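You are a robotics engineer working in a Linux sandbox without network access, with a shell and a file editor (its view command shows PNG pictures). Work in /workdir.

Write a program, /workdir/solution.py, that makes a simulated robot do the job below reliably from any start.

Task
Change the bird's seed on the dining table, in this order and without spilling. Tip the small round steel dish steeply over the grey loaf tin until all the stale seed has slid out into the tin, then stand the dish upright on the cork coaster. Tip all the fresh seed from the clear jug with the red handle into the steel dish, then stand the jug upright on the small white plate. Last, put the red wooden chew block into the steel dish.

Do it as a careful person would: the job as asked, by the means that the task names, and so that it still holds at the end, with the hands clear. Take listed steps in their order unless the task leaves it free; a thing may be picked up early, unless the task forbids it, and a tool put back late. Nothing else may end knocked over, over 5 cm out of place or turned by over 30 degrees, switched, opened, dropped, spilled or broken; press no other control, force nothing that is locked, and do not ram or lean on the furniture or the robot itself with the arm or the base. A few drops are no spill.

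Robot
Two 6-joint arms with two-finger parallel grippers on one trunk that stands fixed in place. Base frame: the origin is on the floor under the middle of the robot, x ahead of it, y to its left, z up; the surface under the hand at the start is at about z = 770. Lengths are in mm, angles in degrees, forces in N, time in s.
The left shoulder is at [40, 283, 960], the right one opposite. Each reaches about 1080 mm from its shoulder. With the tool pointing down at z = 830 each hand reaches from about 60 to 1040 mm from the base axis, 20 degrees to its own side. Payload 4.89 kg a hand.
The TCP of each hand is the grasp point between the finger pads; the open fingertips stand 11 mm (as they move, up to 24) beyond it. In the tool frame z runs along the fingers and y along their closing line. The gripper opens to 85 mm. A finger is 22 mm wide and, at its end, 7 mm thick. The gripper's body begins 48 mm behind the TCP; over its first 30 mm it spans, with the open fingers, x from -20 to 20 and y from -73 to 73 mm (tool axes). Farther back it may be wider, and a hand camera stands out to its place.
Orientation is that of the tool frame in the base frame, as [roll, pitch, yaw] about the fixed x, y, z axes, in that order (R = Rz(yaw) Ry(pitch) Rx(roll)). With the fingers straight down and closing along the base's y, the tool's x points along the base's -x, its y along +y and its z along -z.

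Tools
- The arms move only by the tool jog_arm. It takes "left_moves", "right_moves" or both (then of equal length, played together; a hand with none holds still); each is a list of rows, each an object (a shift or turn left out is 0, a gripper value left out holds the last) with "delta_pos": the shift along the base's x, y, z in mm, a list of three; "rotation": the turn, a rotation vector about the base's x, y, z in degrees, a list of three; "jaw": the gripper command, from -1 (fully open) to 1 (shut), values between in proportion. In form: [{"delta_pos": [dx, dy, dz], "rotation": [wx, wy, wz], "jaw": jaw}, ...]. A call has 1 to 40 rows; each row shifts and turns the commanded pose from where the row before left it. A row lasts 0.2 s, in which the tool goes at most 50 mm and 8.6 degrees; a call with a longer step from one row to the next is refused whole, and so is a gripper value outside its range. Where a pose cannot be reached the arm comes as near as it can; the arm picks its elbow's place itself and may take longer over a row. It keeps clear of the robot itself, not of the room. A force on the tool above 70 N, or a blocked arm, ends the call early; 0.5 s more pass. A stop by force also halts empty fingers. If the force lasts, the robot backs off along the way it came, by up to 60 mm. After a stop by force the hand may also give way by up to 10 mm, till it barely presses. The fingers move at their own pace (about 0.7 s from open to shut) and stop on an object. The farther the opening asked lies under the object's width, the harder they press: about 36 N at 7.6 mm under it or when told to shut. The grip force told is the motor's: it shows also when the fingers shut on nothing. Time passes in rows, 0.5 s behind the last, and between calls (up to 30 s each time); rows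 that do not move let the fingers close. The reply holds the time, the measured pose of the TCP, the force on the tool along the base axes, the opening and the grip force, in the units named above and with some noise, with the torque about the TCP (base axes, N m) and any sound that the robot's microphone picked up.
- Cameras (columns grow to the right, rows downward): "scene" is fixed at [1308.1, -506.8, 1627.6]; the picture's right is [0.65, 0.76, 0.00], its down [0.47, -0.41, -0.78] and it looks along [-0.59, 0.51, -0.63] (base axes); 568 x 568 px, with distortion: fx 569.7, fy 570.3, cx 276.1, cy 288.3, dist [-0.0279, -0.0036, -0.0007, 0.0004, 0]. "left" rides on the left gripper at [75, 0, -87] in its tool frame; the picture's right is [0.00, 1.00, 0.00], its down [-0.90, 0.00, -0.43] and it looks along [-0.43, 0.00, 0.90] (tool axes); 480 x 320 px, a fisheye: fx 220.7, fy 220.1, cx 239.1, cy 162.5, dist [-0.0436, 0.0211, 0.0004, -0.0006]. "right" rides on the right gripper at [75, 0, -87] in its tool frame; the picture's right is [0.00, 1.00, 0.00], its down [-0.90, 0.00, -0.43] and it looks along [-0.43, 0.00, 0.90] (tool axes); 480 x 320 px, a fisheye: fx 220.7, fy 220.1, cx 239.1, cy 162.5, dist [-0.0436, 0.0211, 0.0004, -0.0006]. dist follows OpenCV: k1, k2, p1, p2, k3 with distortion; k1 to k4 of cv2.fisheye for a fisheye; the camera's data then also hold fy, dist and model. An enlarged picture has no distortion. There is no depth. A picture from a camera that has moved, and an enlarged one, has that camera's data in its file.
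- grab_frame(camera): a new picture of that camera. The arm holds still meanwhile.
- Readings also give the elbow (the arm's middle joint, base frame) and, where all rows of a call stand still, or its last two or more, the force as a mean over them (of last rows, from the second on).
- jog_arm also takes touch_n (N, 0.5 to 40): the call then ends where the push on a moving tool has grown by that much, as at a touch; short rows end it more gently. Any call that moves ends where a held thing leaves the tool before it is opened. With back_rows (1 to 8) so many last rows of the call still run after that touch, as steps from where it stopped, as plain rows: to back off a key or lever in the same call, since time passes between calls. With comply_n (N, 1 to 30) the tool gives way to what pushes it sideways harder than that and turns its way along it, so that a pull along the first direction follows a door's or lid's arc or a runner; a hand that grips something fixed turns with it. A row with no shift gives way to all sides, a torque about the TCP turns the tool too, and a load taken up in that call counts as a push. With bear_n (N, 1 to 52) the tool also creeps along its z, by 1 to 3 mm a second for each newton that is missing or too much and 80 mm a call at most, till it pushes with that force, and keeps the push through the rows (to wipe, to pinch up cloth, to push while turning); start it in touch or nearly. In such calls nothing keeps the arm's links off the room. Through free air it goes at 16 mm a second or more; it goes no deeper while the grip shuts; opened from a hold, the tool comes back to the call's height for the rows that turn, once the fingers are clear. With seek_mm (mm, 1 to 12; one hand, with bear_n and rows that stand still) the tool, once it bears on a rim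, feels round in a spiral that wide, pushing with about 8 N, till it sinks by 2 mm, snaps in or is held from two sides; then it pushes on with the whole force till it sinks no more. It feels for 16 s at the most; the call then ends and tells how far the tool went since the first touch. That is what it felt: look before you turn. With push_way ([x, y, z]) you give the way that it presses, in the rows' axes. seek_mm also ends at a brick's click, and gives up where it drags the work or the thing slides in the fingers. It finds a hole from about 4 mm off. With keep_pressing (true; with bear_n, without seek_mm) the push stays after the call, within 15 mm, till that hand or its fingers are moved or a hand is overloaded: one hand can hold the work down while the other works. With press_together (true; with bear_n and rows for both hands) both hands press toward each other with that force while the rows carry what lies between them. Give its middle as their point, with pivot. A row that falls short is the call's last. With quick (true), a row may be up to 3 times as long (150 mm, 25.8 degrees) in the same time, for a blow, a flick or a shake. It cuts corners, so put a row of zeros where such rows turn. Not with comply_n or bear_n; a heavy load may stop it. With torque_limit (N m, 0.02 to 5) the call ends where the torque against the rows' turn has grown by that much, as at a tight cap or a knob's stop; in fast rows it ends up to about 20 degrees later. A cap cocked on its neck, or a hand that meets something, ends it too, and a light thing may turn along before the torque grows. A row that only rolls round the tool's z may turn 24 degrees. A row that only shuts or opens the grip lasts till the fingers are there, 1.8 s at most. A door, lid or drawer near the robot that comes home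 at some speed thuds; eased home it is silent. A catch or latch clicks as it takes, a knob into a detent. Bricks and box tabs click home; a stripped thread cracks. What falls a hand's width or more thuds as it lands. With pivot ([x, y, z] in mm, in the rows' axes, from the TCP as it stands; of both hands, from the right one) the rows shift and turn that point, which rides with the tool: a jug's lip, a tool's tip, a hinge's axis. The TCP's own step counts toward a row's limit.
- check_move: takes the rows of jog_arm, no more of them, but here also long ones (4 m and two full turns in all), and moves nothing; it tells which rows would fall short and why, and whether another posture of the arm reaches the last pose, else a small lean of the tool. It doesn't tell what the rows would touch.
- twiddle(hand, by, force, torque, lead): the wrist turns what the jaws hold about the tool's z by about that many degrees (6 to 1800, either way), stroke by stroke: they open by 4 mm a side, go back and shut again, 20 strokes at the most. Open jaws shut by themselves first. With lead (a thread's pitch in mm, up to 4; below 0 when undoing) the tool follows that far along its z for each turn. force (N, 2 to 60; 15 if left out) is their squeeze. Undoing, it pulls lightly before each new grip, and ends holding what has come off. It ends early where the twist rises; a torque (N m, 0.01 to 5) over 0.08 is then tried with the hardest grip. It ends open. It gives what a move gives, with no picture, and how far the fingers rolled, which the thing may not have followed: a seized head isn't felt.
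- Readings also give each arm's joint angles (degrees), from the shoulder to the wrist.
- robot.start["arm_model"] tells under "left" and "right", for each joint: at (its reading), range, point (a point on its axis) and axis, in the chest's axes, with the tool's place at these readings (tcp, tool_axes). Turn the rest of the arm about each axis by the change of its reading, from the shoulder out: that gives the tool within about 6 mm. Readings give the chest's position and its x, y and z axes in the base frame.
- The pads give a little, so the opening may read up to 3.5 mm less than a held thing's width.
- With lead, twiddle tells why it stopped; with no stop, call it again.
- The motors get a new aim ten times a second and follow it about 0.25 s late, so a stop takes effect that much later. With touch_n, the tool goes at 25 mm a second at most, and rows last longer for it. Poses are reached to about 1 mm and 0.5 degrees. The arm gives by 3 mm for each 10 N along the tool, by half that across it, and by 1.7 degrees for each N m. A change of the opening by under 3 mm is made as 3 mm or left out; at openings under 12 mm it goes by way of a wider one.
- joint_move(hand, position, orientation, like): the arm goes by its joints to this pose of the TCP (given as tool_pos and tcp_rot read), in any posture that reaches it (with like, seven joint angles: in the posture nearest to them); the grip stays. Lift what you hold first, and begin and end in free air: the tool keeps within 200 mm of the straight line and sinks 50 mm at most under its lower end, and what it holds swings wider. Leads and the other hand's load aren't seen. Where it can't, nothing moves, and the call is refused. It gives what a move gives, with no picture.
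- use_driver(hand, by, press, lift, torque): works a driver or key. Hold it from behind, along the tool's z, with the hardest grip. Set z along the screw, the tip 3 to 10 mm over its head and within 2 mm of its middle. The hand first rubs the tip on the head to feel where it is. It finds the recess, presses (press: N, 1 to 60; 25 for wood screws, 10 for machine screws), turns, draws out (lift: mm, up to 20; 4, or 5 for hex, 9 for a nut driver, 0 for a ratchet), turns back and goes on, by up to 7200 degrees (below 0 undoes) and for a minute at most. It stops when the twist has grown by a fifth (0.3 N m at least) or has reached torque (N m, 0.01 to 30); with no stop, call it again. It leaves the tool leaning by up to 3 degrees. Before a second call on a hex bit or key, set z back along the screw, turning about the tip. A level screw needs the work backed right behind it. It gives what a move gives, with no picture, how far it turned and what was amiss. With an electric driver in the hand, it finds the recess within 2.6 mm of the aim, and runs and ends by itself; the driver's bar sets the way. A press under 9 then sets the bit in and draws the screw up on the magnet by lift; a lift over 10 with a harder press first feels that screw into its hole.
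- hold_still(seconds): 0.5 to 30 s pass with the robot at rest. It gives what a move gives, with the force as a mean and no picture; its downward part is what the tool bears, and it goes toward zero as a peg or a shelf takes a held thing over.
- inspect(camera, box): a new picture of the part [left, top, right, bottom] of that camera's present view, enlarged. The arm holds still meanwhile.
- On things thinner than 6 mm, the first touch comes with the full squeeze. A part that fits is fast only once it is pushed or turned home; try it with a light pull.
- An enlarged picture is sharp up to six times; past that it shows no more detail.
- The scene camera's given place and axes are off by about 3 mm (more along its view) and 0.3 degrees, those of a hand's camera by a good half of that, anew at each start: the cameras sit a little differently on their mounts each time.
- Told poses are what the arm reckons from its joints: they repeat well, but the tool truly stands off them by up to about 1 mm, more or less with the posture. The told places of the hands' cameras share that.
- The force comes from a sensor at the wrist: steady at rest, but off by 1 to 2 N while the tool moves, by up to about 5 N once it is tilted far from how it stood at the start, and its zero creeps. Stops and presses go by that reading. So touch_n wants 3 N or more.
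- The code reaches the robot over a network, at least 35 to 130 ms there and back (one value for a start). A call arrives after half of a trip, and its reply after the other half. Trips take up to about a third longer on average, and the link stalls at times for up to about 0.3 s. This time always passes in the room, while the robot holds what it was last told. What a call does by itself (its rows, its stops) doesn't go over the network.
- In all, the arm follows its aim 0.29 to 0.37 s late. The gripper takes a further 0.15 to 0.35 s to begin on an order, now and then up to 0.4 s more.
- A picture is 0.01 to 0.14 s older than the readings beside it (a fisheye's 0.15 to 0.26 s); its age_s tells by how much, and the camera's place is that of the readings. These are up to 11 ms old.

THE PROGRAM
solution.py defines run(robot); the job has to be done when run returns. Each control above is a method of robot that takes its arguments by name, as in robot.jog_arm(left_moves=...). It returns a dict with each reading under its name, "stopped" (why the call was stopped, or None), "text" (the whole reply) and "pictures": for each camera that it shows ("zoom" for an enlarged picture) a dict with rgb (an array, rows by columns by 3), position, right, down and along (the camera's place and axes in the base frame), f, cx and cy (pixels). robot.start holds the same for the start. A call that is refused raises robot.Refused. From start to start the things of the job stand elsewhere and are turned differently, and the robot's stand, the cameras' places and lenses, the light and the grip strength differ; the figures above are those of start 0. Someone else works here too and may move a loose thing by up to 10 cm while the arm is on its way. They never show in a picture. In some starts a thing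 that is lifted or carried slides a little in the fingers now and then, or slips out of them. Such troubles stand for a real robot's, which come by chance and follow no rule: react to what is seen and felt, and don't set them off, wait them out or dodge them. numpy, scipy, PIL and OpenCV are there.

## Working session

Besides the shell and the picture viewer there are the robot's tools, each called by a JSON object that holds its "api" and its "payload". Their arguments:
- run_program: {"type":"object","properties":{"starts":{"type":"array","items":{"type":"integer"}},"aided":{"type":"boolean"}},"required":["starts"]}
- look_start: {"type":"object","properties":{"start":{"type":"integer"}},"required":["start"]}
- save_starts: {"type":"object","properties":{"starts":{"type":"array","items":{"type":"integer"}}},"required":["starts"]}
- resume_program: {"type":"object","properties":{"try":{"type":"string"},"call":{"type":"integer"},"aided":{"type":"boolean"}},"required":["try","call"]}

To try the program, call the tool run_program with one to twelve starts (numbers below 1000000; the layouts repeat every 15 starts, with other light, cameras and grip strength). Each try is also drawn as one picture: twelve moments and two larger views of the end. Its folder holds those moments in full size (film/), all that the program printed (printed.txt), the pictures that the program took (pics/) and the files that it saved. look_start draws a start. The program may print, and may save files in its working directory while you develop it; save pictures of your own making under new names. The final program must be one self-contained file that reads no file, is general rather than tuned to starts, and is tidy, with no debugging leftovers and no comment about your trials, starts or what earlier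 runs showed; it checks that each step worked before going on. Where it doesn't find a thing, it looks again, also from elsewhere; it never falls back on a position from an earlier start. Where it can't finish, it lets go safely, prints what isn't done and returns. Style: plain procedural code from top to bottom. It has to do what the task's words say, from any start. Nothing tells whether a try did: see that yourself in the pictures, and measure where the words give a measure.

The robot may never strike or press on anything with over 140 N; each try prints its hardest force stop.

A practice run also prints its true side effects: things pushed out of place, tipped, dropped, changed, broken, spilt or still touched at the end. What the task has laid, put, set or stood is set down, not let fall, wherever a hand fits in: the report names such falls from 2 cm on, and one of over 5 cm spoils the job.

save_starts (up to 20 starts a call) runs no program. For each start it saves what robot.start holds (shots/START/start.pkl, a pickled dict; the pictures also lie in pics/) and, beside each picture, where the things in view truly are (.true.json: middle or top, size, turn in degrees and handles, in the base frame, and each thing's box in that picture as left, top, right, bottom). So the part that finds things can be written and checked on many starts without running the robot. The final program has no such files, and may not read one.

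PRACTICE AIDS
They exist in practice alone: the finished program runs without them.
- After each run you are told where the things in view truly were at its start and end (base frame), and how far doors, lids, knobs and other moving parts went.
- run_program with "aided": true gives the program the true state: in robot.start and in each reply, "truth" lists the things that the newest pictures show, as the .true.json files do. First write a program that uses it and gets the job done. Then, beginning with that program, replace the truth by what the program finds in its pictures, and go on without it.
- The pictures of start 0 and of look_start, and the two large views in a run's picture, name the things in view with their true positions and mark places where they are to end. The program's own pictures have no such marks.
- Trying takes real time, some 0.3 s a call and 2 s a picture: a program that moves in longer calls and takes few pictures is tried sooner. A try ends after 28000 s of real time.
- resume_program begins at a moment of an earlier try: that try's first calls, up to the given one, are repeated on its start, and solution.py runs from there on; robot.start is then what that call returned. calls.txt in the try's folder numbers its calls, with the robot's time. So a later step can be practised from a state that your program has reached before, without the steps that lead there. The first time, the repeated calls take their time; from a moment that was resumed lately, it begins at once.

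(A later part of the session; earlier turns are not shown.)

```bash
cd /workdir && wc -l dev/parts/*.py dev/logger.py && cat dev/parts/10_head.py dev/parts/20_plan.py
```

```text
  123 dev/parts/10_head.py
  329 dev/parts/20_plan.py
   73 dev/parts/25_move.py
  301 dev/parts/30_see.py
  180 dev/parts/50_task.py
   50 dev/logger.py
 1056 total
"""Change the bird's seed: empty the dish into the tin, refill it from the jug, add the chew block.

Lengths are in mm and angles in degrees. A pose is a 4 x 4 matrix in the base frame. A thing's
pose has its origin in the middle of its foot; the jug's x axis points at its handle.
"""
import itertools

import cv2
import numpy as np
from scipy import ndimage
from scipy.spatial import ConvexHull
from scipy.spatial.transform import Rotation

TABLE = 770.0
UP = np.array([0.0, 0.0, 1.0])
SIDE = {"left": 1, "right": -1}
BALL = np.array([way / np.linalg.norm(way) for way in itertools.product((-1, 0, 1), repeat=3) if any(way)])

# Seen from above, a thing is a rectangle (half sides "core") grown by "radius".
# "rim" is the radius and the height of the edge that shows best in a picture.
SHAPES = {
    "plate": dict(core=(0, 0), radius=92, height=22, rim=(92, 19), colour="white", symmetry=0),
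    "coaster": dict(core=(0, 0), radius=48, height=7, rim=(48, 4.5), colour="cork", symmetry=0),
    "jug": dict(core=(0, 0), radius=44, height=120, rim=(43.7, 119), foot=37, colour="red", symmetry=360),
    "tin": dict(core=(105, 50), radius=10, height=65, rim=(9, 63), colour="grey", symmetry=180),
    "dish": dict(core=(0, 0), radius=44, height=50, rim=(45.5, 51), foot=35.5, colour="steel", symmetry=0),
    "red block": dict(core=(12, 12), radius=3, height=30, rim=(2.5, 29), colour="red", symmetry=90),
    "blue block": dict(core=(12, 12), radius=3, height=30, rim=(2.5, 29), colour="blue", symmetry=90),
}
FAINT = 2.5
PEAK = 5
NEUTRAL = 0.2
FOUND = 0.25
SEARCHED = ((150, -650), (1250, 1050))
# Finger openings to come and to let go with, and the widths that tell of a hold.
FINGERS = {
    "dish": dict(come=36, go=36, widths=(4, 12)),
    "jug": dict(come=40, go=40, widths=(4, 16)),
    "red block": dict(come=56, go=40, widths=(24, 36)),
}
HANDLE = np.array([[45, 0, 109.5], [57, 0, 109.5], [69, 0, 109], [77, 0, 101], [77.5, 0, 86],
                   [76.5, 0, 71], [75.5, 0, 56], [74.5, 0, 41], [73, 0, 28], [63, 0, 23.5],
                   [52, 0, 23.5], [41, 0, 23.5]])
# What each thing ends on, and how high above that thing's foot.
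SEATS = {"dish": ("coaster", 7, 14), "jug": ("plate", 6, 25), "red block": ("dish", 12, 30)}

# Tilts of a pour: nothing runs out before "start", everything has run out by "end".
POURS = {
    "dish": dict(into="tin", start=50, runs=80, end=130, before_middle=12, over_rim=10),
    "jug": dict(into="dish", start=75, runs=90, end=127, before_middle=14, over_rim=6),
}
HOVER = 70
LIFT = 30
AWKWARD = 3.0
REGRIP = 0.5
ATTEMPTS = 14


class Trouble(Exception):
    """A step did not work out."""


# ---------------------------------------------------------------- geometry

def heading(angle):
    a = np.radians(angle)
    return np.stack([np.cos(a), np.sin(a), np.zeros_like(a)], -1)


def bearing(vector):
    return np.degrees(np.arctan2(vector[..., 1], vector[..., 0]))


def wrap(angle):
    return (angle + 180) % 360 - 180


def distance(a, b, axes=3):
    return np.linalg.norm(a[:axes, 3] - b[:axes, 3])


def turn(vector):
    vector = np.asarray(vector, float)
    flat = Rotation.from_rotvec(vector.reshape(-1, 3), degrees=True).as_matrix()
    return flat.reshape(vector.shape + (3,))


def turn_between(a, b):
    return Rotation.from_matrix(b[:3, :3] @ a[:3, :3].T).as_rotvec(degrees=True)


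def pose(position, rotation):
    position = np.asarray(position, float)
    out = np.zeros(np.broadcast_shapes(position.shape[:-1], rotation.shape[:-2]) + (4, 4))
    out[..., :3, :3], out[..., :3, 3], out[..., 3, 3] = rotation, position, 1
    return out


def standing(position, yaw=0.0):
    return pose(position, turn(np.multiply.outer(yaw, UP)))


def shifted(poses, shift):
    return pose(poses[..., :3, 3] + shift, poses[..., :3, :3])


def placed(poses, points):
    return np.einsum("...ij,nj->...ni", poses[..., :3, :3], points) + poses[..., None, :3, 3]


def ring(radius, height, count):
    return radius * heading(np.arange(count) * 360.0 / count) + height * UP


def tilt_of(thing_pose):
    return np.degrees(np.arccos(np.clip(thing_pose[2, 2], -1, 1)))


def leaning_tool(azimuth, lean):
    """Tool axes for fingers that lean from straight down toward a heading, camera underneath."""
    down = np.diag([-1.0, 1.0, -1.0])
    return turn(azimuth * UP) @ turn([0, -lean, 0]) @ down


# ---------------------------------------------------------------- what the arm can do

def arm_posture(hand, tools):
    """Joint angles, spare reach and the centres of spheres round the arm, for tool poses."""
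    side = SIDE[hand]
    base = np.array([60.0, 420.0 * side, 960.0])
    x, z = tools[..., :3, 0], tools[..., :3, 2]
    wrist = tools[..., :3, 3] - 242 * z
    away = np.maximum(np.linalg.norm((wrist - base)[..., :2], axis=-1), 135)
    swing = bearing(wrist - base) + side * np.degrees(np.arcsin(134 / away))
    ahead, outward = heading(swing), side * heading(swing + 90)
    cos_bend = np.clip(-(z * outward).sum(-1), -0.9999, 0.9999)
    link = side * np.cross(z, outward) / np.sqrt(1 - cos_bend ** 2)[..., None]
    knee = wrist - 100 * link
    u, v = ((knee - base) * ahead).sum(-1), (knee - base)[..., 2]
    span = np.hypot(u, v)
    fold = np.arccos(np.clip((span ** 2 - 425 ** 2 - 392 ** 2) / (2 * 425 * 392), -1, 1))
    dip = np.arctan2(u, v) - np.arctan2(392 * np.sin(fold), 425 + 392 * np.cos(fold))
    pitch = dip + fold - np.arctan2(-link[..., 2], (link * ahead).sum(-1))
    roll = side * np.arctan2((np.cross(link, x) * z).sum(-1), -(link * x).sum(-1))
    joints = np.degrees(np.stack([dip, fold, pitch, np.arccos(cos_bend), roll], -1))
    elbow = base + 425 * (np.sin(dip)[..., None] * ahead + np.cos(dip)[..., None] * UP)
    forearm_end = knee + 127 * outward
    spheres = [elbow + (forearm_end - elbow) * part for part in (0, 0.25, 0.5, 0.75, 1)]
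    spheres += [knee + 150 * outward, knee + 60 * outward, knee - 15 * outward, knee - 15 * link,
                wrist + 15 * link, wrist - 15 * z]
    radii = np.array([65.0, 48, 45, 45, 46, 46, 46, 46, 46, 46, 46])
    return joints, 817 - span, np.stack(spheres, -2), radii


def hand_spheres(opening):
    """Rows of x, y, z and radius in the tool frame: fingers, knuckles, camera, body."""
    finger, knuckle = opening / 2 + 2, 34 + opening / 4
    tip = 24 - 13 * (opening / 85) ** 2
    rows = [[x, s * finger, tip - back, 6] for s in (-1, 1) for x in (-6, 6) for back in (5, 22)]
    rows += [[0, s * y, z, r] for s in (-1, 1)
             for y, z, r in ((finger + 12, -26, 16), (knuckle, -52, 19), (knuckle - 4, -75, 20))]
    rows += [[76, 0, -90, 24], [50, 0, -104, 16]]
    rows += [[0, 0, z, r] for z, r in ((-80, 34), (-115, 42), (-155, 42), (-195, 44))]
    return np.array(rows, float)


def load_spheres(name, grip):
    """Spheres on a held thing, in the tool frame; grip is the tool's pose in the thing's frame."""
    shape = SHAPES[name]
    if "foot" not in shape:
        points, radii = np.array([[0.0, 0.0, 15.0]]), [21]
    else:
        levels = np.linspace(0, 1, 2 + shape["height"] // 60)
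        points = np.vstack([ring(shape["foot"] + t * (shape["radius"] - shape["foot"]),
                                 t * shape["height"], 12) for t in levels])
        radii = [1] * len(points)
        if name == "jug":
            points, radii = np.vstack([points, HANDLE[::2]]), radii + [8] * len(HANDLE[::2])
    return np.column_stack([placed(np.linalg.inv(grip), points), radii])


def room_model(things, without=()):
    """Obstacles as upright rounded boxes, and the outline of the area taken to be free of chairs."""
    boxes = [(0, 0, 0, 3000, 3000, 0, TABLE), (60, 0, 0, 130, 530, 0, 820)]
    outline = [ring(90, 0, 8) + (60, 420 * side, 0) for side in (-1, 1)]
    for name, where in things.items():
        shape, yaw = SHAPES[name], bearing(where[:3, 0])
        outline.append(ring(shape["radius"] + shape["core"][0], 0, 8) + where[:3, 3])
        if name in without:
            continue
        boxes.append((*where[:2, 3], yaw, *shape["core"], shape["radius"], where[2, 3] + shape["height"]))
        if name == "jug":
            boxes.append((*(where[:3, 3] + 62 * heading(yaw))[:2], yaw, 15, 0, 7, where[2, 3] + 116))
    return dict(boxes=boxes, outline=ConvexHull(np.vstack(outline)[:, :2]).equations)


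def clearance(points, boxes):
    """Distance from each point to the nearest obstacle."""
    gap = np.inf
    for x, y, yaw, a, b, radius, top in boxes:
        c, s = np.cos(np.radians(yaw)), np.sin(np.radians(yaw))
        dx, dy = points[..., 0] - x, points[..., 1] - y
        beside = np.hypot(np.maximum(abs(c * dx + s * dy) - a, 0),
                          np.maximum(abs(c * dy - s * dx) - b, 0)) - radius
        gap = np.minimum(gap, np.hypot(np.maximum(beside, 0), np.maximum(points[..., 2] - top, 0)))
    return gap


def worry(value, limit, ample):
    """0 where a value is ample, rising to 1 at its limit, and infinite past that."""
    part = np.maximum((ample - value) / (ample - limit), 0)
    return np.where(part > 1, np.inf, part ** 2)


def path_cost(hand, paths, room, opening, load=None, load_gap=(8, 30)):
    """How near each path (an array of tool poses) comes to the arm's limits and to the room."""
    joints, reach, arm, radii = arm_posture(hand, paths)
    dip, fold, pitch, bend, roll = np.moveaxis(joints, -1, 0)
    cost = (2 * worry(reach.min(-1), 6, 60) + worry(abs(bend - 90).max(-1), 76, 45)
            + worry(abs(roll).max(-1), 168, 140) + worry(fold.max(-1), 158, 140)
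            + worry(pitch.max(-1), 262, 230) + worry(pitch.min(-1), -55, -20)
            + worry(dip.min(-1), -60, -40))
    cost[abs(np.diff(joints, axis=-2)).max((-1, -2), initial=0) > 100] = np.inf
    ok = np.isfinite(cost)
    if not ok.any():
        return cost
    paths, arm = paths[ok], arm[ok]
    body = hand_spheres(opening)
    centres = placed(paths, body[:, :3])
    extra = worry((clearance(arm, room["boxes"]) - radii).min((-1, -2)), 10, 50)
    extra += worry((clearance(centres, room["boxes"]) - body[:, 3]).min((-1, -2)), 3, 25)
    if load is not None:
        gaps = clearance(placed(paths, load[:, :3]), room["boxes"]) - load[:, 3]
        extra += worry(gaps.min((-1, -2)), *load_gap)
    apart = np.linalg.norm(centres[..., 8:-2, None, :] - arm[..., None, :6, :], axis=-1)
    extra += worry((apart - body[8:-2, 3, None] - radii[:6]).min((-1, -2, -3)), 25, 60)
    parts, sizes = np.concatenate([arm, centres], -2), np.concatenate([radii, body[:, 3]])
    shoulders = [(60, 420 * side, 0, 0, 0, 205, 1040) for side in (-1, 1)]
    extra += worry((clearance(parts[..., 4:, :], shoulders) - sizes[4:]).min((-1, -2)), 0, 30)
    outside = (parts[..., :2] @ room["outline"][:, :2].T + room["outline"][:, 2]).max(-1) + sizes
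    extra += 1.5 * worry(np.where(parts[..., 2] - sizes < 1120, outside, 0).max((-1, -2)), 260, 20)
    cost[ok] += extra
    return cost


def best_route(hand, start, goal, room, opening, load=None):
    """Cost and poses of a way up, over and down, as low as what stands in between allows."""
    change = goal[:3, :3] @ start[:3, :3].T
    _, _, qz, qw = Rotation.from_matrix(change).as_quat()
    twist = wrap(2 * np.degrees(np.arctan2(qz, qw)))
    swing = Rotation.from_matrix(turn(-twist * UP) @ change).as_rotvec(degrees=True)
    t = np.linspace(0, 1, 21)[:, None]
    line = start[:3, 3] + t * (goal[:3, 3] - start[:3, 3])
    inward = heading(bearing(np.array([60, 420 * SIDE[hand], 0]) - line[10]))
    climb = goal[2, 3] - start[2, 3]
    paces = [t] if load is None else [t, t ** 3 if climb > 0 else 1 - (1 - t) ** 3]
    routes, effort = [], []
    for yaw, rise, bow, pace in itertools.product((twist, twist - np.copysign(360, twist)),
                                                  (0, 30, 70, 130, 220), (0, 70, 150, -70), paces):
        way = line + bow * np.sin(np.pi * t) * inward
        way[:, 2] = np.maximum(start[2, 3] + pace[:, 0] * climb, line[:, 2].min() + rise)
        over = pose(way, turn(t * yaw * UP) @ turn(pace * swing) @ start[:3, :3])
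        routes.append(np.concatenate([start[None], over, goal[None]]))
        effort.append((abs(yaw) + rise + abs(bow) + 2 * (way[:, 2].mean() - line[:, 2].min())) / 600)
    routes = np.array(routes)
    costs = path_cost(hand, routes[:, 1:-1], room, opening, load) + effort
    return costs.min(), routes[costs.argmin()]


def lookouts(hand):
    """Poses high over the table for the hand's camera; the first, far back, is where the hand rests."""
    side = SIDE[hand]
    return [pose([x, y * side, z], leaning_tool(azimuth * side, lean)) for x, y, z, azimuth, lean
            in ((330, 480, 1260, -45, 40), (480, 260, 1220, 0, 10), (700, 260, 1150, 30, 15))]


def rim_pinch(name, where, side, lean, depth):
    """Tool pose in a vessel's frame: one finger inside the wall, leaning along the rim."""
    shape = SHAPES[name]
    taper = np.arctan2(shape["radius"] - shape["foot"], shape["height"])
    wall = np.cos(taper) * UP + np.sin(taper) * heading(where)
    along = side * heading(where + 90)
    sin, cos = np.sin(np.radians(lean)), np.cos(np.radians(lean))
    z, x = sin * along - cos * wall, -sin * wall - cos * along
    middle = (shape["radius"] - 4) * heading(where) + shape["height"] * UP
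    tcp = middle - (depth - 24 * cos - 11 * sin) * wall - 4 * along
    return pose(tcp, np.column_stack([x, np.cross(z, x), z]))


def grips_for(name):
    """Tool poses in a thing's frame, each with a cost for how little it is to be trusted."""
    if name == "red block":
        return [(pose([0, 0, 29], leaning_tool(0, lean)), 0) for lean in (0, 20, 35)]
    if name == "dish":
        return [(rim_pinch(name, 0, side, lean, 23), 0) for side in (-1, 1) for lean in (35, 45, 52)]
    by_handle = [(pose([76, 0, 100], leaning_tool(180, lean)), 0) for lean in (30, 45, 60, 70)]
    from_above = [(pose([70, 0, 106], leaning_tool(azimuth, 0)), 0.3) for azimuth in (0, 180)]
    by_rim = [(rim_pinch(name, where, side, 35, 29), 3) for where in (90, 180, 270) for side in (-1, 1)]
    return by_handle + from_above + by_rim


def tipped(name, things, tilt, lip_angle, direction, slide, lift):
    """Pose of a vessel tilted toward a heading, with its lip just over what it is poured into.

    slide moves the lip along the target; lift raises it toward the end, to make room for the arm.
    """
    shape, pour = SHAPES[name], POURS[name]
    target = things[pour["into"]]
    tilt, lip_angle, direction, slide, lift = np.broadcast_arrays(tilt, lip_angle, direction, slide, lift)
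    rotation = (turn(heading(direction + 90) * tilt[..., None])
                @ turn(np.multiply.outer(direction - lip_angle, UP)))
    lip = shape["radius"] * heading(lip_angle) + shape["height"] * UP
    rise = (SHAPES[pour["into"]]["height"] + pour["over_rim"]
            + 50 * np.maximum(np.cos(np.radians(tilt - 5)), 0)
            + lift * np.clip((tilt - 100) / (pour["end"] - 100), 0, 1))
    spot = (target[:3, 3] + slide[..., None] * target[:3, 0] + rise[..., None] * UP
            - pour["before_middle"] * heading(direction))
    return pose(spot - np.einsum("...ij,...j->...i", rotation, lip), rotation)


def pour_options(hand, name, grip, things):
    """Feasible pours as (cost, first tool pose, settings for tipped), the best first."""
    pour = POURS[name]
    held_at = bearing(grip[:3, 3])
    lips = [lip for lip in held_at + np.arange(90, 271, 15) if name == "dish" or abs(wrap(lip)) >= 75]
    slides, lifts = ((0, -45, 45), (0, 30, 60)) if pour["into"] == "tin" else ((0,), (0,))
    settings = np.array(list(itertools.product(lips, range(0, 360, 12), slides, lifts)), float)
    lip, _, slide, lift = settings.T
    paths = tipped(name, things, np.linspace(pour["start"], pour["end"], 5), *settings.T[..., None]) @ grip
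    costs = path_cost(hand, paths, room_model(things, [name]), 10, load_spheres(name, grip), (2, 4))
    costs += abs(slide) / 300 + lift / 100 + worry(abs(wrap(lip - held_at)), 60, 120)
    return [(costs[i], paths[i, 0], settings[i]) for i in np.argsort(costs)[:8] if np.isfinite(costs[i])]


def access_cost(hand, name, grip, things, places):
    """Cost of coming straight down to a grip on a thing that stands at each of these poses."""
    tools = places @ grip
    paths = np.stack([shifted(tools, HOVER * UP), tools], 1)
    without = [name, "dish"] if name == "red block" and places[0, 2, 3] > TABLE + 10 else [name]
    return path_cost(hand, paths, room_model(things, without), FINGERS[name]["come"])


def place_options(hand, name, grip, things, places):
    """Feasible ways to set a held thing down, as (cost, tool pose above, the thing's pose)."""
    costs = access_cost(hand, name, grip, things, places)
    return [(costs[i], shifted(places[i] @ grip, HOVER * UP), places[i])
            for i in np.argsort(costs)[:8] if np.isfinite(costs[i])]


def final_places(name, things):
    seat, rise, _ = SEATS[name]
    return standing(things[seat][:3, 3] + rise * UP, np.arange(0, 360, 12.0))


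def with_route(hand, name, grip, things, start, options):
    """The option that is cheapest together with the way to it: (cost, route, option)."""
    room = room_model(things, [name])
    best = (np.inf, None, None)
    for option in options:
        if option[0] < best[0]:
            cost, route = best_route(hand, start, option[1], room, 10, load_spheres(name, grip))
            if cost + option[0] < best[0]:
                best = (cost + option[0], route, option)
    return best


def like_poses(name, where):
    """The poses in which a thing fills the same space."""
    return where @ standing([0, 0, 0], np.arange(0.0, 360, SHAPES[name]["symmetry"] or 15))


def grip_plans(name, things, places, pour):
    """Each hand and grip that can do the pour (if any) and the setting down, with their options."""
    plans = []
    for hand, (grip, doubt) in itertools.product(SIDE, grips_for(name)):
        stages = [place_options(hand, name, grip, things, places)]
        if pour and stages[0]:
            stages.insert(0, pour_options(hand, name, grip, things))
        if all(stages):
            plans.append((doubt, hand, grip, stages))
    return plans


def best_pick(name, things, plans):
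    """The cheapest of the plans from where the thing stands: (cost, hand, grip, the thing's pose)."""
    poses, ranked = like_poses(name, things[name]), []
    for doubt, hand, grip, stages in plans:
        later = sum(options[0][0] for options in stages)
        for cost, where in zip(doubt + access_cost(hand, name, grip, things, poses), poses):
            ranked.append((cost + later, cost, hand, grip, stages, where))
    best = (np.inf, None, None, None)
    for least, cost, hand, grip, stages, where in sorted(ranked, key=lambda entry: entry[0])[:20]:
        if least + 0.6 >= best[0]:
            break
        cost += best_route(hand, lookouts(hand)[0], shifted(where @ grip, HOVER * UP), room_model(things),
                           FINGERS[name]["come"])[0]
        start = shifted(where @ grip, LIFT * UP)
        for options in stages:
            more, _, option = with_route(hand, name, grip, things, start, options)
            cost += more
            if option is None:
                break
            start = option[1]
        if cost < best[0]:
            best = (cost, hand, grip, where)
    return best


def free_places(name, things):
    """Poses on the table, between the things that stand on it and well clear of them."""
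    middles = np.array([where[:2, 3] for where in things.values()])
    hull = ConvexHull(middles).equations
    grid = np.array(list(itertools.product(*map(np.arange, middles.min(0), middles.max(0), (60, 60)))))
    spots = np.vstack([things[name][:2, 3], grid[(grid @ hull[:, :2].T + hull[:, 2]).max(1) < 0]])
    places = np.concatenate([standing([*spot, TABLE], np.arange(0, 360, 30.0)) for spot in spots])
    outline = ring(SHAPES[name]["radius"], 0, 12)
    if name == "jug":
        outline = np.vstack([outline, [84, 0, 0]])
    gaps = clearance(placed(places, outline), room_model(things, [name])["boxes"][1:])
    return places[gaps.min(1) > 30]


def plan_carry(name, things, pour):
    """How to take a thing on: (hand, grip, the thing's pose, whether to pour, a stop or None).

    Where one grip serves badly for all of it, the thing makes a stop on the table for a new grip.
    """
    finals = final_places(name, things)
    least, *best = *best_pick(name, things, grip_plans(name, things, finals, pour)), pour, None
    for now, later in sorted({(False, pour), (pour, False)}):
        if least < AWKWARD:
            break
        stops, here = free_places(name, things), like_poses(name, things[name])
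        firsts, seconds = grip_plans(name, things, stops, now), grip_plans(name, things, finals, later)
        if not firsts or not seconds:
            continue
        there = np.min([doubt + access_cost(hand, name, grip, things, stops)
                        + access_cost(hand, name, grip, things, here).min() + now * stages[0][0][0]
                        for doubt, hand, grip, stages in firsts], 0)
        onward = np.min([doubt + access_cost(hand, name, grip, things, stops)
                         + sum(options[0][0] for options in stages)
                         for doubt, hand, grip, stages in seconds], 0)
        for stop in stops[np.argsort(there + onward)[:5]]:
            plans = [(doubt, hand, grip, stages[:-1] + [place_options(hand, name, grip, things, stop[None])])
                     for doubt, hand, grip, stages in firsts]
            cost, *pick = best_pick(name, things, [plan for plan in plans if plan[3][-1]])
            cost += REGRIP + best_pick(name, {**things, name: stop}, seconds)[0]
            if cost < least:
                least, best = cost, [*pick, now, stop]
    if not np.isfinite(least):
        raise Trouble(f"neither hand can do what is needed with the {name}")
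    return best
```

```bash
cd /workdir && cat dev/parts/25_move.py dev/parts/30_see.py
```

```text
# ---------------------------------------------------------------- moving

def tool_pose(job, hand):
    reading = job["reading"]
    rotation = Rotation.from_euler("xyz", reading[hand + "_tcp_rot"], degrees=True).as_matrix()
    return pose(reading[hand + "_tool_pos"], rotation)


def jaw_for(opening):
    return float(np.clip(1 - 2 * opening / 85, -1, 1))


def rows_through(poses, step, step_turn):
    """Rows for jog_arm that pass along the poses at an even pace, easing in and out."""
    shifts = np.diff(poses[:, :3, 3], axis=0)
    turns = np.array([turn_between(a, b) for a, b in zip(poses, poses[1:])])
    lengths = np.maximum(np.linalg.norm(shifts, axis=1) / step, np.linalg.norm(turns, axis=1) / step_turn)
    marks = np.concatenate([[0], np.cumsum(lengths + 1e-6)])
    count = int(np.ceil(marks[-1] + 0.01))
    pace = np.ones(count) if count < 3 else np.concatenate([[0.5], np.ones(count - 1), [0.5]])
    rows, last = [], poses[0]
    for mark in np.cumsum(pace) / pace.sum() * marks[-1]:
        i = min(np.searchsorted(marks, mark), len(poses) - 1) - 1
        part = (mark - marks[i]) / (marks[i + 1] - marks[i])
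        here = pose(poses[i, :3, 3] + part * shifts[i], turn(part * turns[i]) @ poses[i, :3, :3])
        rows.append({"delta_pos": (here[:3, 3] - last[:3, 3]).tolist(),
                     "rotation": turn_between(last, here).tolist()})
        last = here
    return rows


def move(job, hand, poses, step=40, step_turn=8, opening=None, touch=None):
    """Go through the poses. Returns True if a touch that was asked for ended the move."""
    poses = np.concatenate([tool_pose(job, hand)[None], np.reshape(poses, (-1, 4, 4))])
    rows = rows_through(poses, step, step_turn)
    if opening is not None:
        rows[0]["jaw"] = jaw_for(opening)
    extra = {} if touch is None else {"touch_n": touch}
    for first in range(0, len(rows), 40):
        job["reading"] = job["robot"].jog_arm(**{hand + "_moves": rows[first:first + 40]}, **extra)
        stopped = job["reading"]["stopped"]
        if stopped and touch is not None and "as was asked" in stopped:
            return True
        if stopped:
            raise Trouble(stopped)
    for settle in (True, False):
        now = tool_pose(job, hand)
        if (np.linalg.norm(now[:3, 3] - poses[-1, :3, 3]) < 4
                and np.linalg.norm(turn_between(now, poses[-1])) < 2):
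            return False
        if settle:
            wait(job, 0.5)
    raise Trouble(f"the {hand} hand fell short of its aim")


def wait(job, seconds):
    job["reading"] = job["robot"].hold_still(seconds=seconds)


def set_fingers(job, hand, opening):
    job["reading"] = job["robot"].jog_arm(**{hand + "_moves": [{"jaw": jaw_for(opening)}]})
    return job["reading"][hand + "_grip_width"]


def travel(job, hand, goal, opening):
    """Take the empty hand to a pose by a way that is clear of everything seen."""
    if distance(tool_pose(job, hand), goal) < 3:
        return
    cost, route = best_route(hand, tool_pose(job, hand), goal, room_model(job["things"]), opening)
    if not np.isfinite(cost):
        raise Trouble(f"no clear way for the {hand} hand")
    move(job, hand, route, opening=opening)

# ---------------------------------------------------------------- pictures

def project(camera, points):
    """Pixel columns and rows of points in the base frame."""
    axes = np.column_stack([camera["right"], camera["down"], camera["along"]])
    x, y, z = np.moveaxis(((points - camera["position"]) @ axes).astype(np.float32), -1, 0)
    k = [float(value) for value in camera.get("dist", (0, 0))]
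    if camera.get("model") == "fisheye":
        off = np.hypot(x, y) + 1e-6
        angle = np.arctan2(off, z)
        scale = angle * (1 + np.polyval(k[::-1] + [0], angle ** 2)) / off
    else:
        z = np.maximum(z, 1)
        off = np.minimum((x * x + y * y) / (z * z), 1)
        scale = (1 + k[0] * off + k[1] * off ** 2) / z
    return (camera["f"] * scale * x + camera["cx"], camera.get("fy", camera["f"]) * scale * y + camera["cy"])


def covered(picture, solids):
    """The picture, with what lies behind these convex solids (arrays of points) marked as hidden."""
    clear = picture["clear"].copy()
    for points in solids:
        if ((points - picture["position"]) @ picture["along"]).min() > 1:
            pixels = np.clip(np.column_stack(project(picture, points)), -9999, 9999).astype(np.int32)
            cv2.fillConvexPoly(clear, cv2.convexHull(pixels), 0)
    return {**picture, "clear": clear}


def solids_of(name, where):
    """The opaque parts of a thing; of the clear jug, these are its handle and the seed."""
    if name == "jug":
        solids = [np.vstack([ring(36, height, 12) for height in (0, 30)])]
        solids += [np.vstack([a + 7 * BALL, b + 7 * BALL]) for a, b in zip(HANDLE, HANDLE[1:])]
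    else:
        shape, top = SHAPES[name], outline_of(name, 24)[0]
        narrower = shape.get("foot", shape["radius"]) / shape["radius"]
        solids = [np.vstack([top, top * (narrower, narrower, 0)])]
    return [placed(where, points) for points in solids]


def robot_solids(job):
    solids = []
    for hand in SIDE:
        tool, body = tool_pose(job, hand), hand_spheres(job["reading"][hand + "_grip_width"])
        _, _, arm, radii = arm_posture(hand, tool)
        spheres = zip([*arm, *placed(tool, body[:, :3])], [*radii, *body[:, 3]])
        solids += [centre + radius * BALL for centre, radius in spheres]
    return solids


def prepared(job, picture):
    clear = np.ones(picture["rgb"].shape[:2], np.float32)
    if picture.get("model") == "fisheye":
        rows, columns = np.indices(clear.shape)
        clear[np.hypot(columns - picture["cx"], rows - picture["cy"]) > 0.48 * clear.shape[1]] = 0
    return covered({**picture, "clear": clear, "maps": {}}, robot_solids(job))


def look(job, cameras=("scene", "left", "right"), spot=None, span=0):
    """New pictures; with a spot, from the cameras that see it, enlarged to so far round it."""
    wait(job, 0.5)
    robot, pictures = job["robot"], []
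    for camera in cameras:
        first, half = robot.start["pictures"][camera], np.inf
        if spot is not None:
            back = job["first"][camera] @ np.linalg.inv(tool_pose(job, camera)) if camera in SIDE else np.eye(4)
            then = placed(back, spot[None])[0]
            size, middle = np.array(first["rgb"].shape[1::-1]), np.array(project(first, then))
            if (middle < 0).any() or (middle > size).any():
                continue
            half = round(span * first["f"] / np.linalg.norm(then - first["position"]))
        if half < 0.36 * min(first["rgb"].shape[:2]):
            column, row = (int(value) for value in np.clip(middle, half, size - half))
            reply = robot.inspect(camera=camera, box=[column - half, row - half, column + half, row + half])
            pictures.append(prepared(job, reply["pictures"]["zoom"]))
        else:
            pictures.append(prepared(job, robot.grab_frame(camera=camera)["pictures"][camera]))
    return pictures


def ramp(values, zero, one):
    return np.clip((values - zero) / (one - zero), 0, 1)


def colour_map(picture, colour):
    """How well each pixel has one of the things' colours, from 0 to 1."""
    r, g, b = cv2.split(cv2.GaussianBlur(picture["rgb"].astype(np.float32), (0, 0), 0.7) + 4)
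    warm, cool = np.log(r / g), np.log(b / g)
    cork = ramp(np.hypot(warm - 0.37, cool + 0.46), 0.3, 0.18) * ramp(r, 70, 110)
    return {"red": ramp(warm + np.minimum(cool, 0), 0.3, 0.55),
            "blue": ramp(cool - warm, 0.3, 0.5),
            "white": ramp(np.hypot(warm - 0.05, cool + 0.05), 0.3, 0.2) * ramp(g, 90, 130),
            "grey": ramp(np.hypot(warm, cool), 0.3, 0.1),
            "cork": cork, "steel": 1 - cork}[colour]


def edge_map(picture, blur):
    """Cosine and sine of twice the direction of the edges, each weakened where the edge is faint."""
    image = cv2.GaussianBlur(picture["rgb"].astype(np.float32), (0, 0), 0.7 + blur / 8)
    dx, dy = cv2.Sobel(image, -1, 1, 0) / 8, cv2.Sobel(image, -1, 0, 1) / 8
    xx, yy, xy = (cv2.GaussianBlur(part.mean(-1), (0, 0), blur) for part in (dx * dx, dy * dy, dx * dy))
    strongest = cv2.dilate(xx + yy, np.ones((int(PEAK * blur) // 2 * 2 + 1,) * 2))
    return np.dstack([xx - yy, 2 * xy]) / (np.sqrt((xx + yy) * strongest) + FAINT ** 2 / blur)[..., None]


def sample(image, pixels):
    return cv2.remap(image, *(part.astype(np.float32) for part in pixels), cv2.INTER_LINEAR)


# ---------------------------------------------------------------- finding things

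def outline_of(name, count):
    """Evenly spaced points round a thing's top edge, and as many a little farther along it."""
    shape = SHAPES[name]
    around = ring(1, 0, 360) @ turn(0.5 * UP)
    dense = np.sign(around) * (*shape["core"], 0) + shape["rim"][0] * around + shape["rim"][1] * UP
    dense = np.vstack([dense, dense[:1]])
    along = np.concatenate([[0], np.cumsum(np.linalg.norm(np.diff(dense, axis=0), axis=1))])
    marks = (np.arange(count) + 0.5) / count * along[-1]
    return [np.column_stack([np.interp(marks + on, along, part) for part in dense.T]) for on in (0, 0.5)]


def edges_of(name, eyes, count):
    """Like outline_of, with a vessel's sides and foot as seen from each of these places."""
    shape = SHAPES[name]
    edges = [np.broadcast_to(points, (len(eyes), count, 3)) for points in outline_of(name, count)]
    if "foot" not in shape:
        return edges
    flare = (shape["radius"] - shape["foot"]) / shape["height"]
    span = np.arccos(np.clip((shape["foot"] + flare * eyes[:, 2]) / np.hypot(*eyes[:, :2].T), -1, 0.95))
    steps = np.linspace(0.15, 0.85, count // 6)
    across = np.concatenate([-np.ones_like(steps), np.ones_like(steps), 2 * steps - 1])
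    level = np.concatenate([steps, steps, 0 * steps]) * shape["height"]
    for i, on in enumerate((0, 0.5)):
        angle = bearing(eyes)[:, None] + np.degrees(span)[:, None] * across + on * (level == 0)
        z = (level + on * (level > 0))[:, None]
        edges[i] = np.concatenate([edges[i], (shape["foot"] + flare * z) * heading(angle) + z * UP], 1)
    return edges


def spots_of(name):
    """Points that lie within a thing and show its colour."""
    if name == "jug":
        return HANDLE[1:-1]
    if "block" in name:
        return np.array(list(itertools.product((-9, 9), (-9, 9), (8, 24))), float)
    return outline_of(name, 8)[0] * (0.8, 0.8, 0.9)


def likeness(picture, name, poses, tolerance):
    """Above 0 where a picture speaks for a thing's pose, below where against it, 0 where it is hidden."""
    colour, eye, maps = SHAPES[name]["colour"], picture["position"], picture["maps"]
    pixels = tolerance * picture["f"] / np.median(np.linalg.norm(poses[:, :3, 3] - eye, axis=1))
    blur = 2 ** np.round(np.log2(np.clip(pixels / 2, 1, 16)))
    if blur not in maps:
        maps[blur] = edge_map(picture, blur)
    if (colour, blur) not in maps:
        maps[colour, blur] = cv2.GaussianBlur(colour_map(picture, colour), (0, 0), blur * 0.6)
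    eyes = np.einsum("nji,nj->ni", poses[:, :3, :3], eye - poses[:, :3, 3])
    here, onward = (project(picture, points @ poses[:, :3, :3].transpose(0, 2, 1) + poses[:, None, :3, 3])
                    for points in edges_of(name, eyes, 24 if tolerance > 10 else 72))
    du, dv = np.subtract(onward, here)
    cos, sin = np.moveaxis(sample(maps[blur], here), -1, 0)
    agree = (cos * (dv * dv - du * du) - sin * 2 * du * dv) / (du * du + dv * dv + 1e-12)
    seen = sample(picture["clear"], here)
    fit = (agree * seen).sum(1) / (seen.sum(1) + 1e-3)
    spots = project(picture, placed(poses, spots_of(name)))
    shown = sample(picture["clear"], spots)
    tint = ((sample(maps[colour, blur], spots) * shown).sum(1) + 0.25) / (shown.sum(1) + 0.5)
    return ((fit + 0.3 * (colour in ("red", "blue"))) * tint - NEUTRAL) * seen.mean(1)


def refine(pictures, name, where, axis=None):
    """Fit a pose to the pictures, upright or else turning about an axis: (evidence, pose, error).

    Every camera sits a little off its mount. So each sees the thing with an offset of its own,
    across its line of sight, and the thing is put where the lines cross.
    """
    shape = SHAPES[name]
    grid = np.array(list(itertools.product(range(-2, 3), repeat=2)), float)
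    angles = np.arange(-2, 3.0) if shape["symmetry"] or axis is not None else np.zeros(1)
    angles *= np.degrees(1 / (1.3 * shape["radius"] + 1.5 * shape["core"][0]))
    middle = pose(shape["height"] / 2 * UP, np.eye(3))
    where, offsets = where @ middle, np.zeros((len(pictures), 3))
    for step in (6, 4, 2, 1):
        rotations = turn(np.outer(step * angles, UP if axis is None else axis)) @ where[:3, :3]
        views = []
        for picture, offset in zip(pictures, offsets):
            sight = where[:3, 3] - picture["position"]
            across = np.linalg.svd(sight[None])[2][1:]
            error = 1.3 + 0.0042 * np.linalg.norm(sight)
            shifts = (across @ offset + step * grid) @ across
            poses = pose(where[:3, 3] + shifts[:, None], rotations) @ np.linalg.inv(middle)
            scores = likeness(picture, name, poses.reshape(-1, 4, 4), max(step, 2)).reshape(len(grid), -1)
            scores -= 0.01 * (shifts ** 2).sum(1, keepdims=True) / (error ** 2 + step ** 2)
            views.append((scores, shifts, across.T @ across / error ** 2))
        totals = sum(scores.max(0) for scores, _, _ in views) - 0.001 * step * abs(angles)
        best = totals.argmax()
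        offsets = np.array([shifts[scores[:, best].argmax()] for scores, shifts, _ in views])
        weights = np.array([ramp(scores[:, best].max(), 0, 0.3) * weight for scores, _, weight in views])
        firmness = weights.sum(0) + np.diag([0.005, 0.005, 100 if axis is None else 0.005])
        shift = np.linalg.solve(firmness, np.einsum("nij,nj->i", weights, offsets))
        where, offsets = pose(where[:3, 3] + shift, rotations[best]), offsets - shift
    return totals.max(), where @ np.linalg.inv(middle), np.linalg.eigvalsh(firmness)[0] ** -0.5


def unhidden(job, name, pictures):
    """The pictures, less what is held and what is taller than the thing and may stand before it."""
    seat = SEATS.get(name, [None])[0]
    before = {other: where for other, where in job["things"].items()
              if other != seat and SHAPES[other]["height"] > SHAPES[name]["height"]}
    if job["held"]:
        hand, held, grip = job["held"]
        before[held] = tool_pose(job, hand) @ np.linalg.inv(grip)
    solids = [solid for other, where in before.items() for solid in solids_of(other, where)]
    return [covered(picture, solids) for picture in pictures]


def free_spots(job, name, low, high):
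    """A grid of places for a thing's foot, on the table or on its seat, where nothing else stands."""
    things = job["things"]
    spots = np.array([(*spot, TABLE) for spot in itertools.product(*map(np.arange, low, high, (12, 12)))])
    seat, rise, _ = SEATS.get(name, (None, 0, 0))
    if seat in things:
        seated = np.linalg.norm(spots[:, :2] - things[seat][:2, 3], axis=1) < SHAPES[seat]["radius"]
        spots[seated, 2] = things[seat][2, 3] + rise
    if name != "dish":
        return spots
    others = room_model(things, set(SHAPES) - {"plate", "jug", "tin"} | {(job["held"] or "  ")[1]})
    return spots[clearance(spots, others["boxes"][1:]) > SHAPES[name]["radius"] / 2]


def find(job, name, pictures, low, high):
    """Search a rectangle of the table for a thing, note its pose, and tell whether it was found."""
    pictures, spots = unhidden(job, name, pictures), free_spots(job, name, low, high)
    yaws = np.arange(0.0, SHAPES[name]["symmetry"] or 1, 30 if "block" in name else 10)
    scores = np.array([sum(likeness(picture, name, standing(spots, yaw), 12) for picture in pictures)
                       for yaw in yaws])
    fits, last = [], job["things"].get(name)
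    for _ in range(3):
        yaw, spot = np.unravel_index(scores.argmax(), scores.shape)
        fits.append(refine(pictures, name, standing(spots[spot], yaws[yaw])))
        scores[:, np.linalg.norm(spots - spots[spot], axis=1) < 30] = -np.inf
    if last is not None:
        score, where, error = refine(pictures, name, last)
        fits.append((score + 0.15 * (distance(where, last) < 15), where, error))
    score, where, error = max(fits, key=lambda fit: fit[0])
    job.get("dbg", []).append(fits)
    if score < FOUND:
        return False
    if last is None or error < job["errors"][name] + 0.5 or distance(where, last, 2) > 3 * error:
        job["things"][name], job["errors"][name] = where, error
    return True


def find_again(job, name, pictures):
    last = job["things"].get(name)
    return bool(pictures) and last is not None and find(job, name, pictures, last[:2, 3] - 132, last[:2, 3] + 133)


def locate(job, name):
    """The pose of a thing after a new look at where it was."""
    shape = SHAPES[name]
    middle = job["things"][name][:3, 3] + shape["height"] / 2 * UP
    if not find_again(job, name, look(job, spot=middle, span=120 + shape["radius"] + shape["core"][0])):
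        raise Trouble(f"the {name} is not to be seen where it was")
    return job["things"][name]


def survey(job):
    """Find every thing, looking from other places while one that the job needs is missing."""
    missing = list(SHAPES)
    for views in zip(*map(lookouts, SIDE)):
        for hand, view in zip(SIDE, views):
            travel(job, hand, view, 85)
        pictures = look(job)
        missing = [name for name in missing
                   if not (find_again(job, name, pictures) or find(job, name, pictures, *SEARCHED))]
        if missing in ([], ["blue block"]):
            break
    for hand in SIDE:
        travel(job, hand, lookouts(hand)[0], 85)
    if missing not in ([], ["blue block"]):
        raise Trouble(f"cannot find the {' and the '.join(missing)}")


def grip_as_seen(job, hand, name, grip):
    """The grip, corrected by what the hand's camera shows of a slide between the pads."""
    pictures, tool = look(job, [hand]), tool_pose(job, hand)
    slides = np.array(list(itertools.product(range(-4, 5, 2), range(-10, 11), range(-4, 5, 2))), float)
    moves = pose(slides * (1, 0, 1), turn(slides * (0, 1, 0)))
    scores = evidence(pictures, name, tool @ moves @ np.linalg.inv(grip), 2)
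    best = np.argmax(scores - 0.02 * np.linalg.norm(slides * (1, 0.5, 1), axis=1))
    job.get("dbg", []).append((slides[best], scores[best], scores[len(scores) // 2]))
    return grip @ np.linalg.inv(moves[best])


def seed_left(job, hand, name):
    look(job, [hand], job["things"][name][:3, 3] + 10 * UP, 50)
    return False
```

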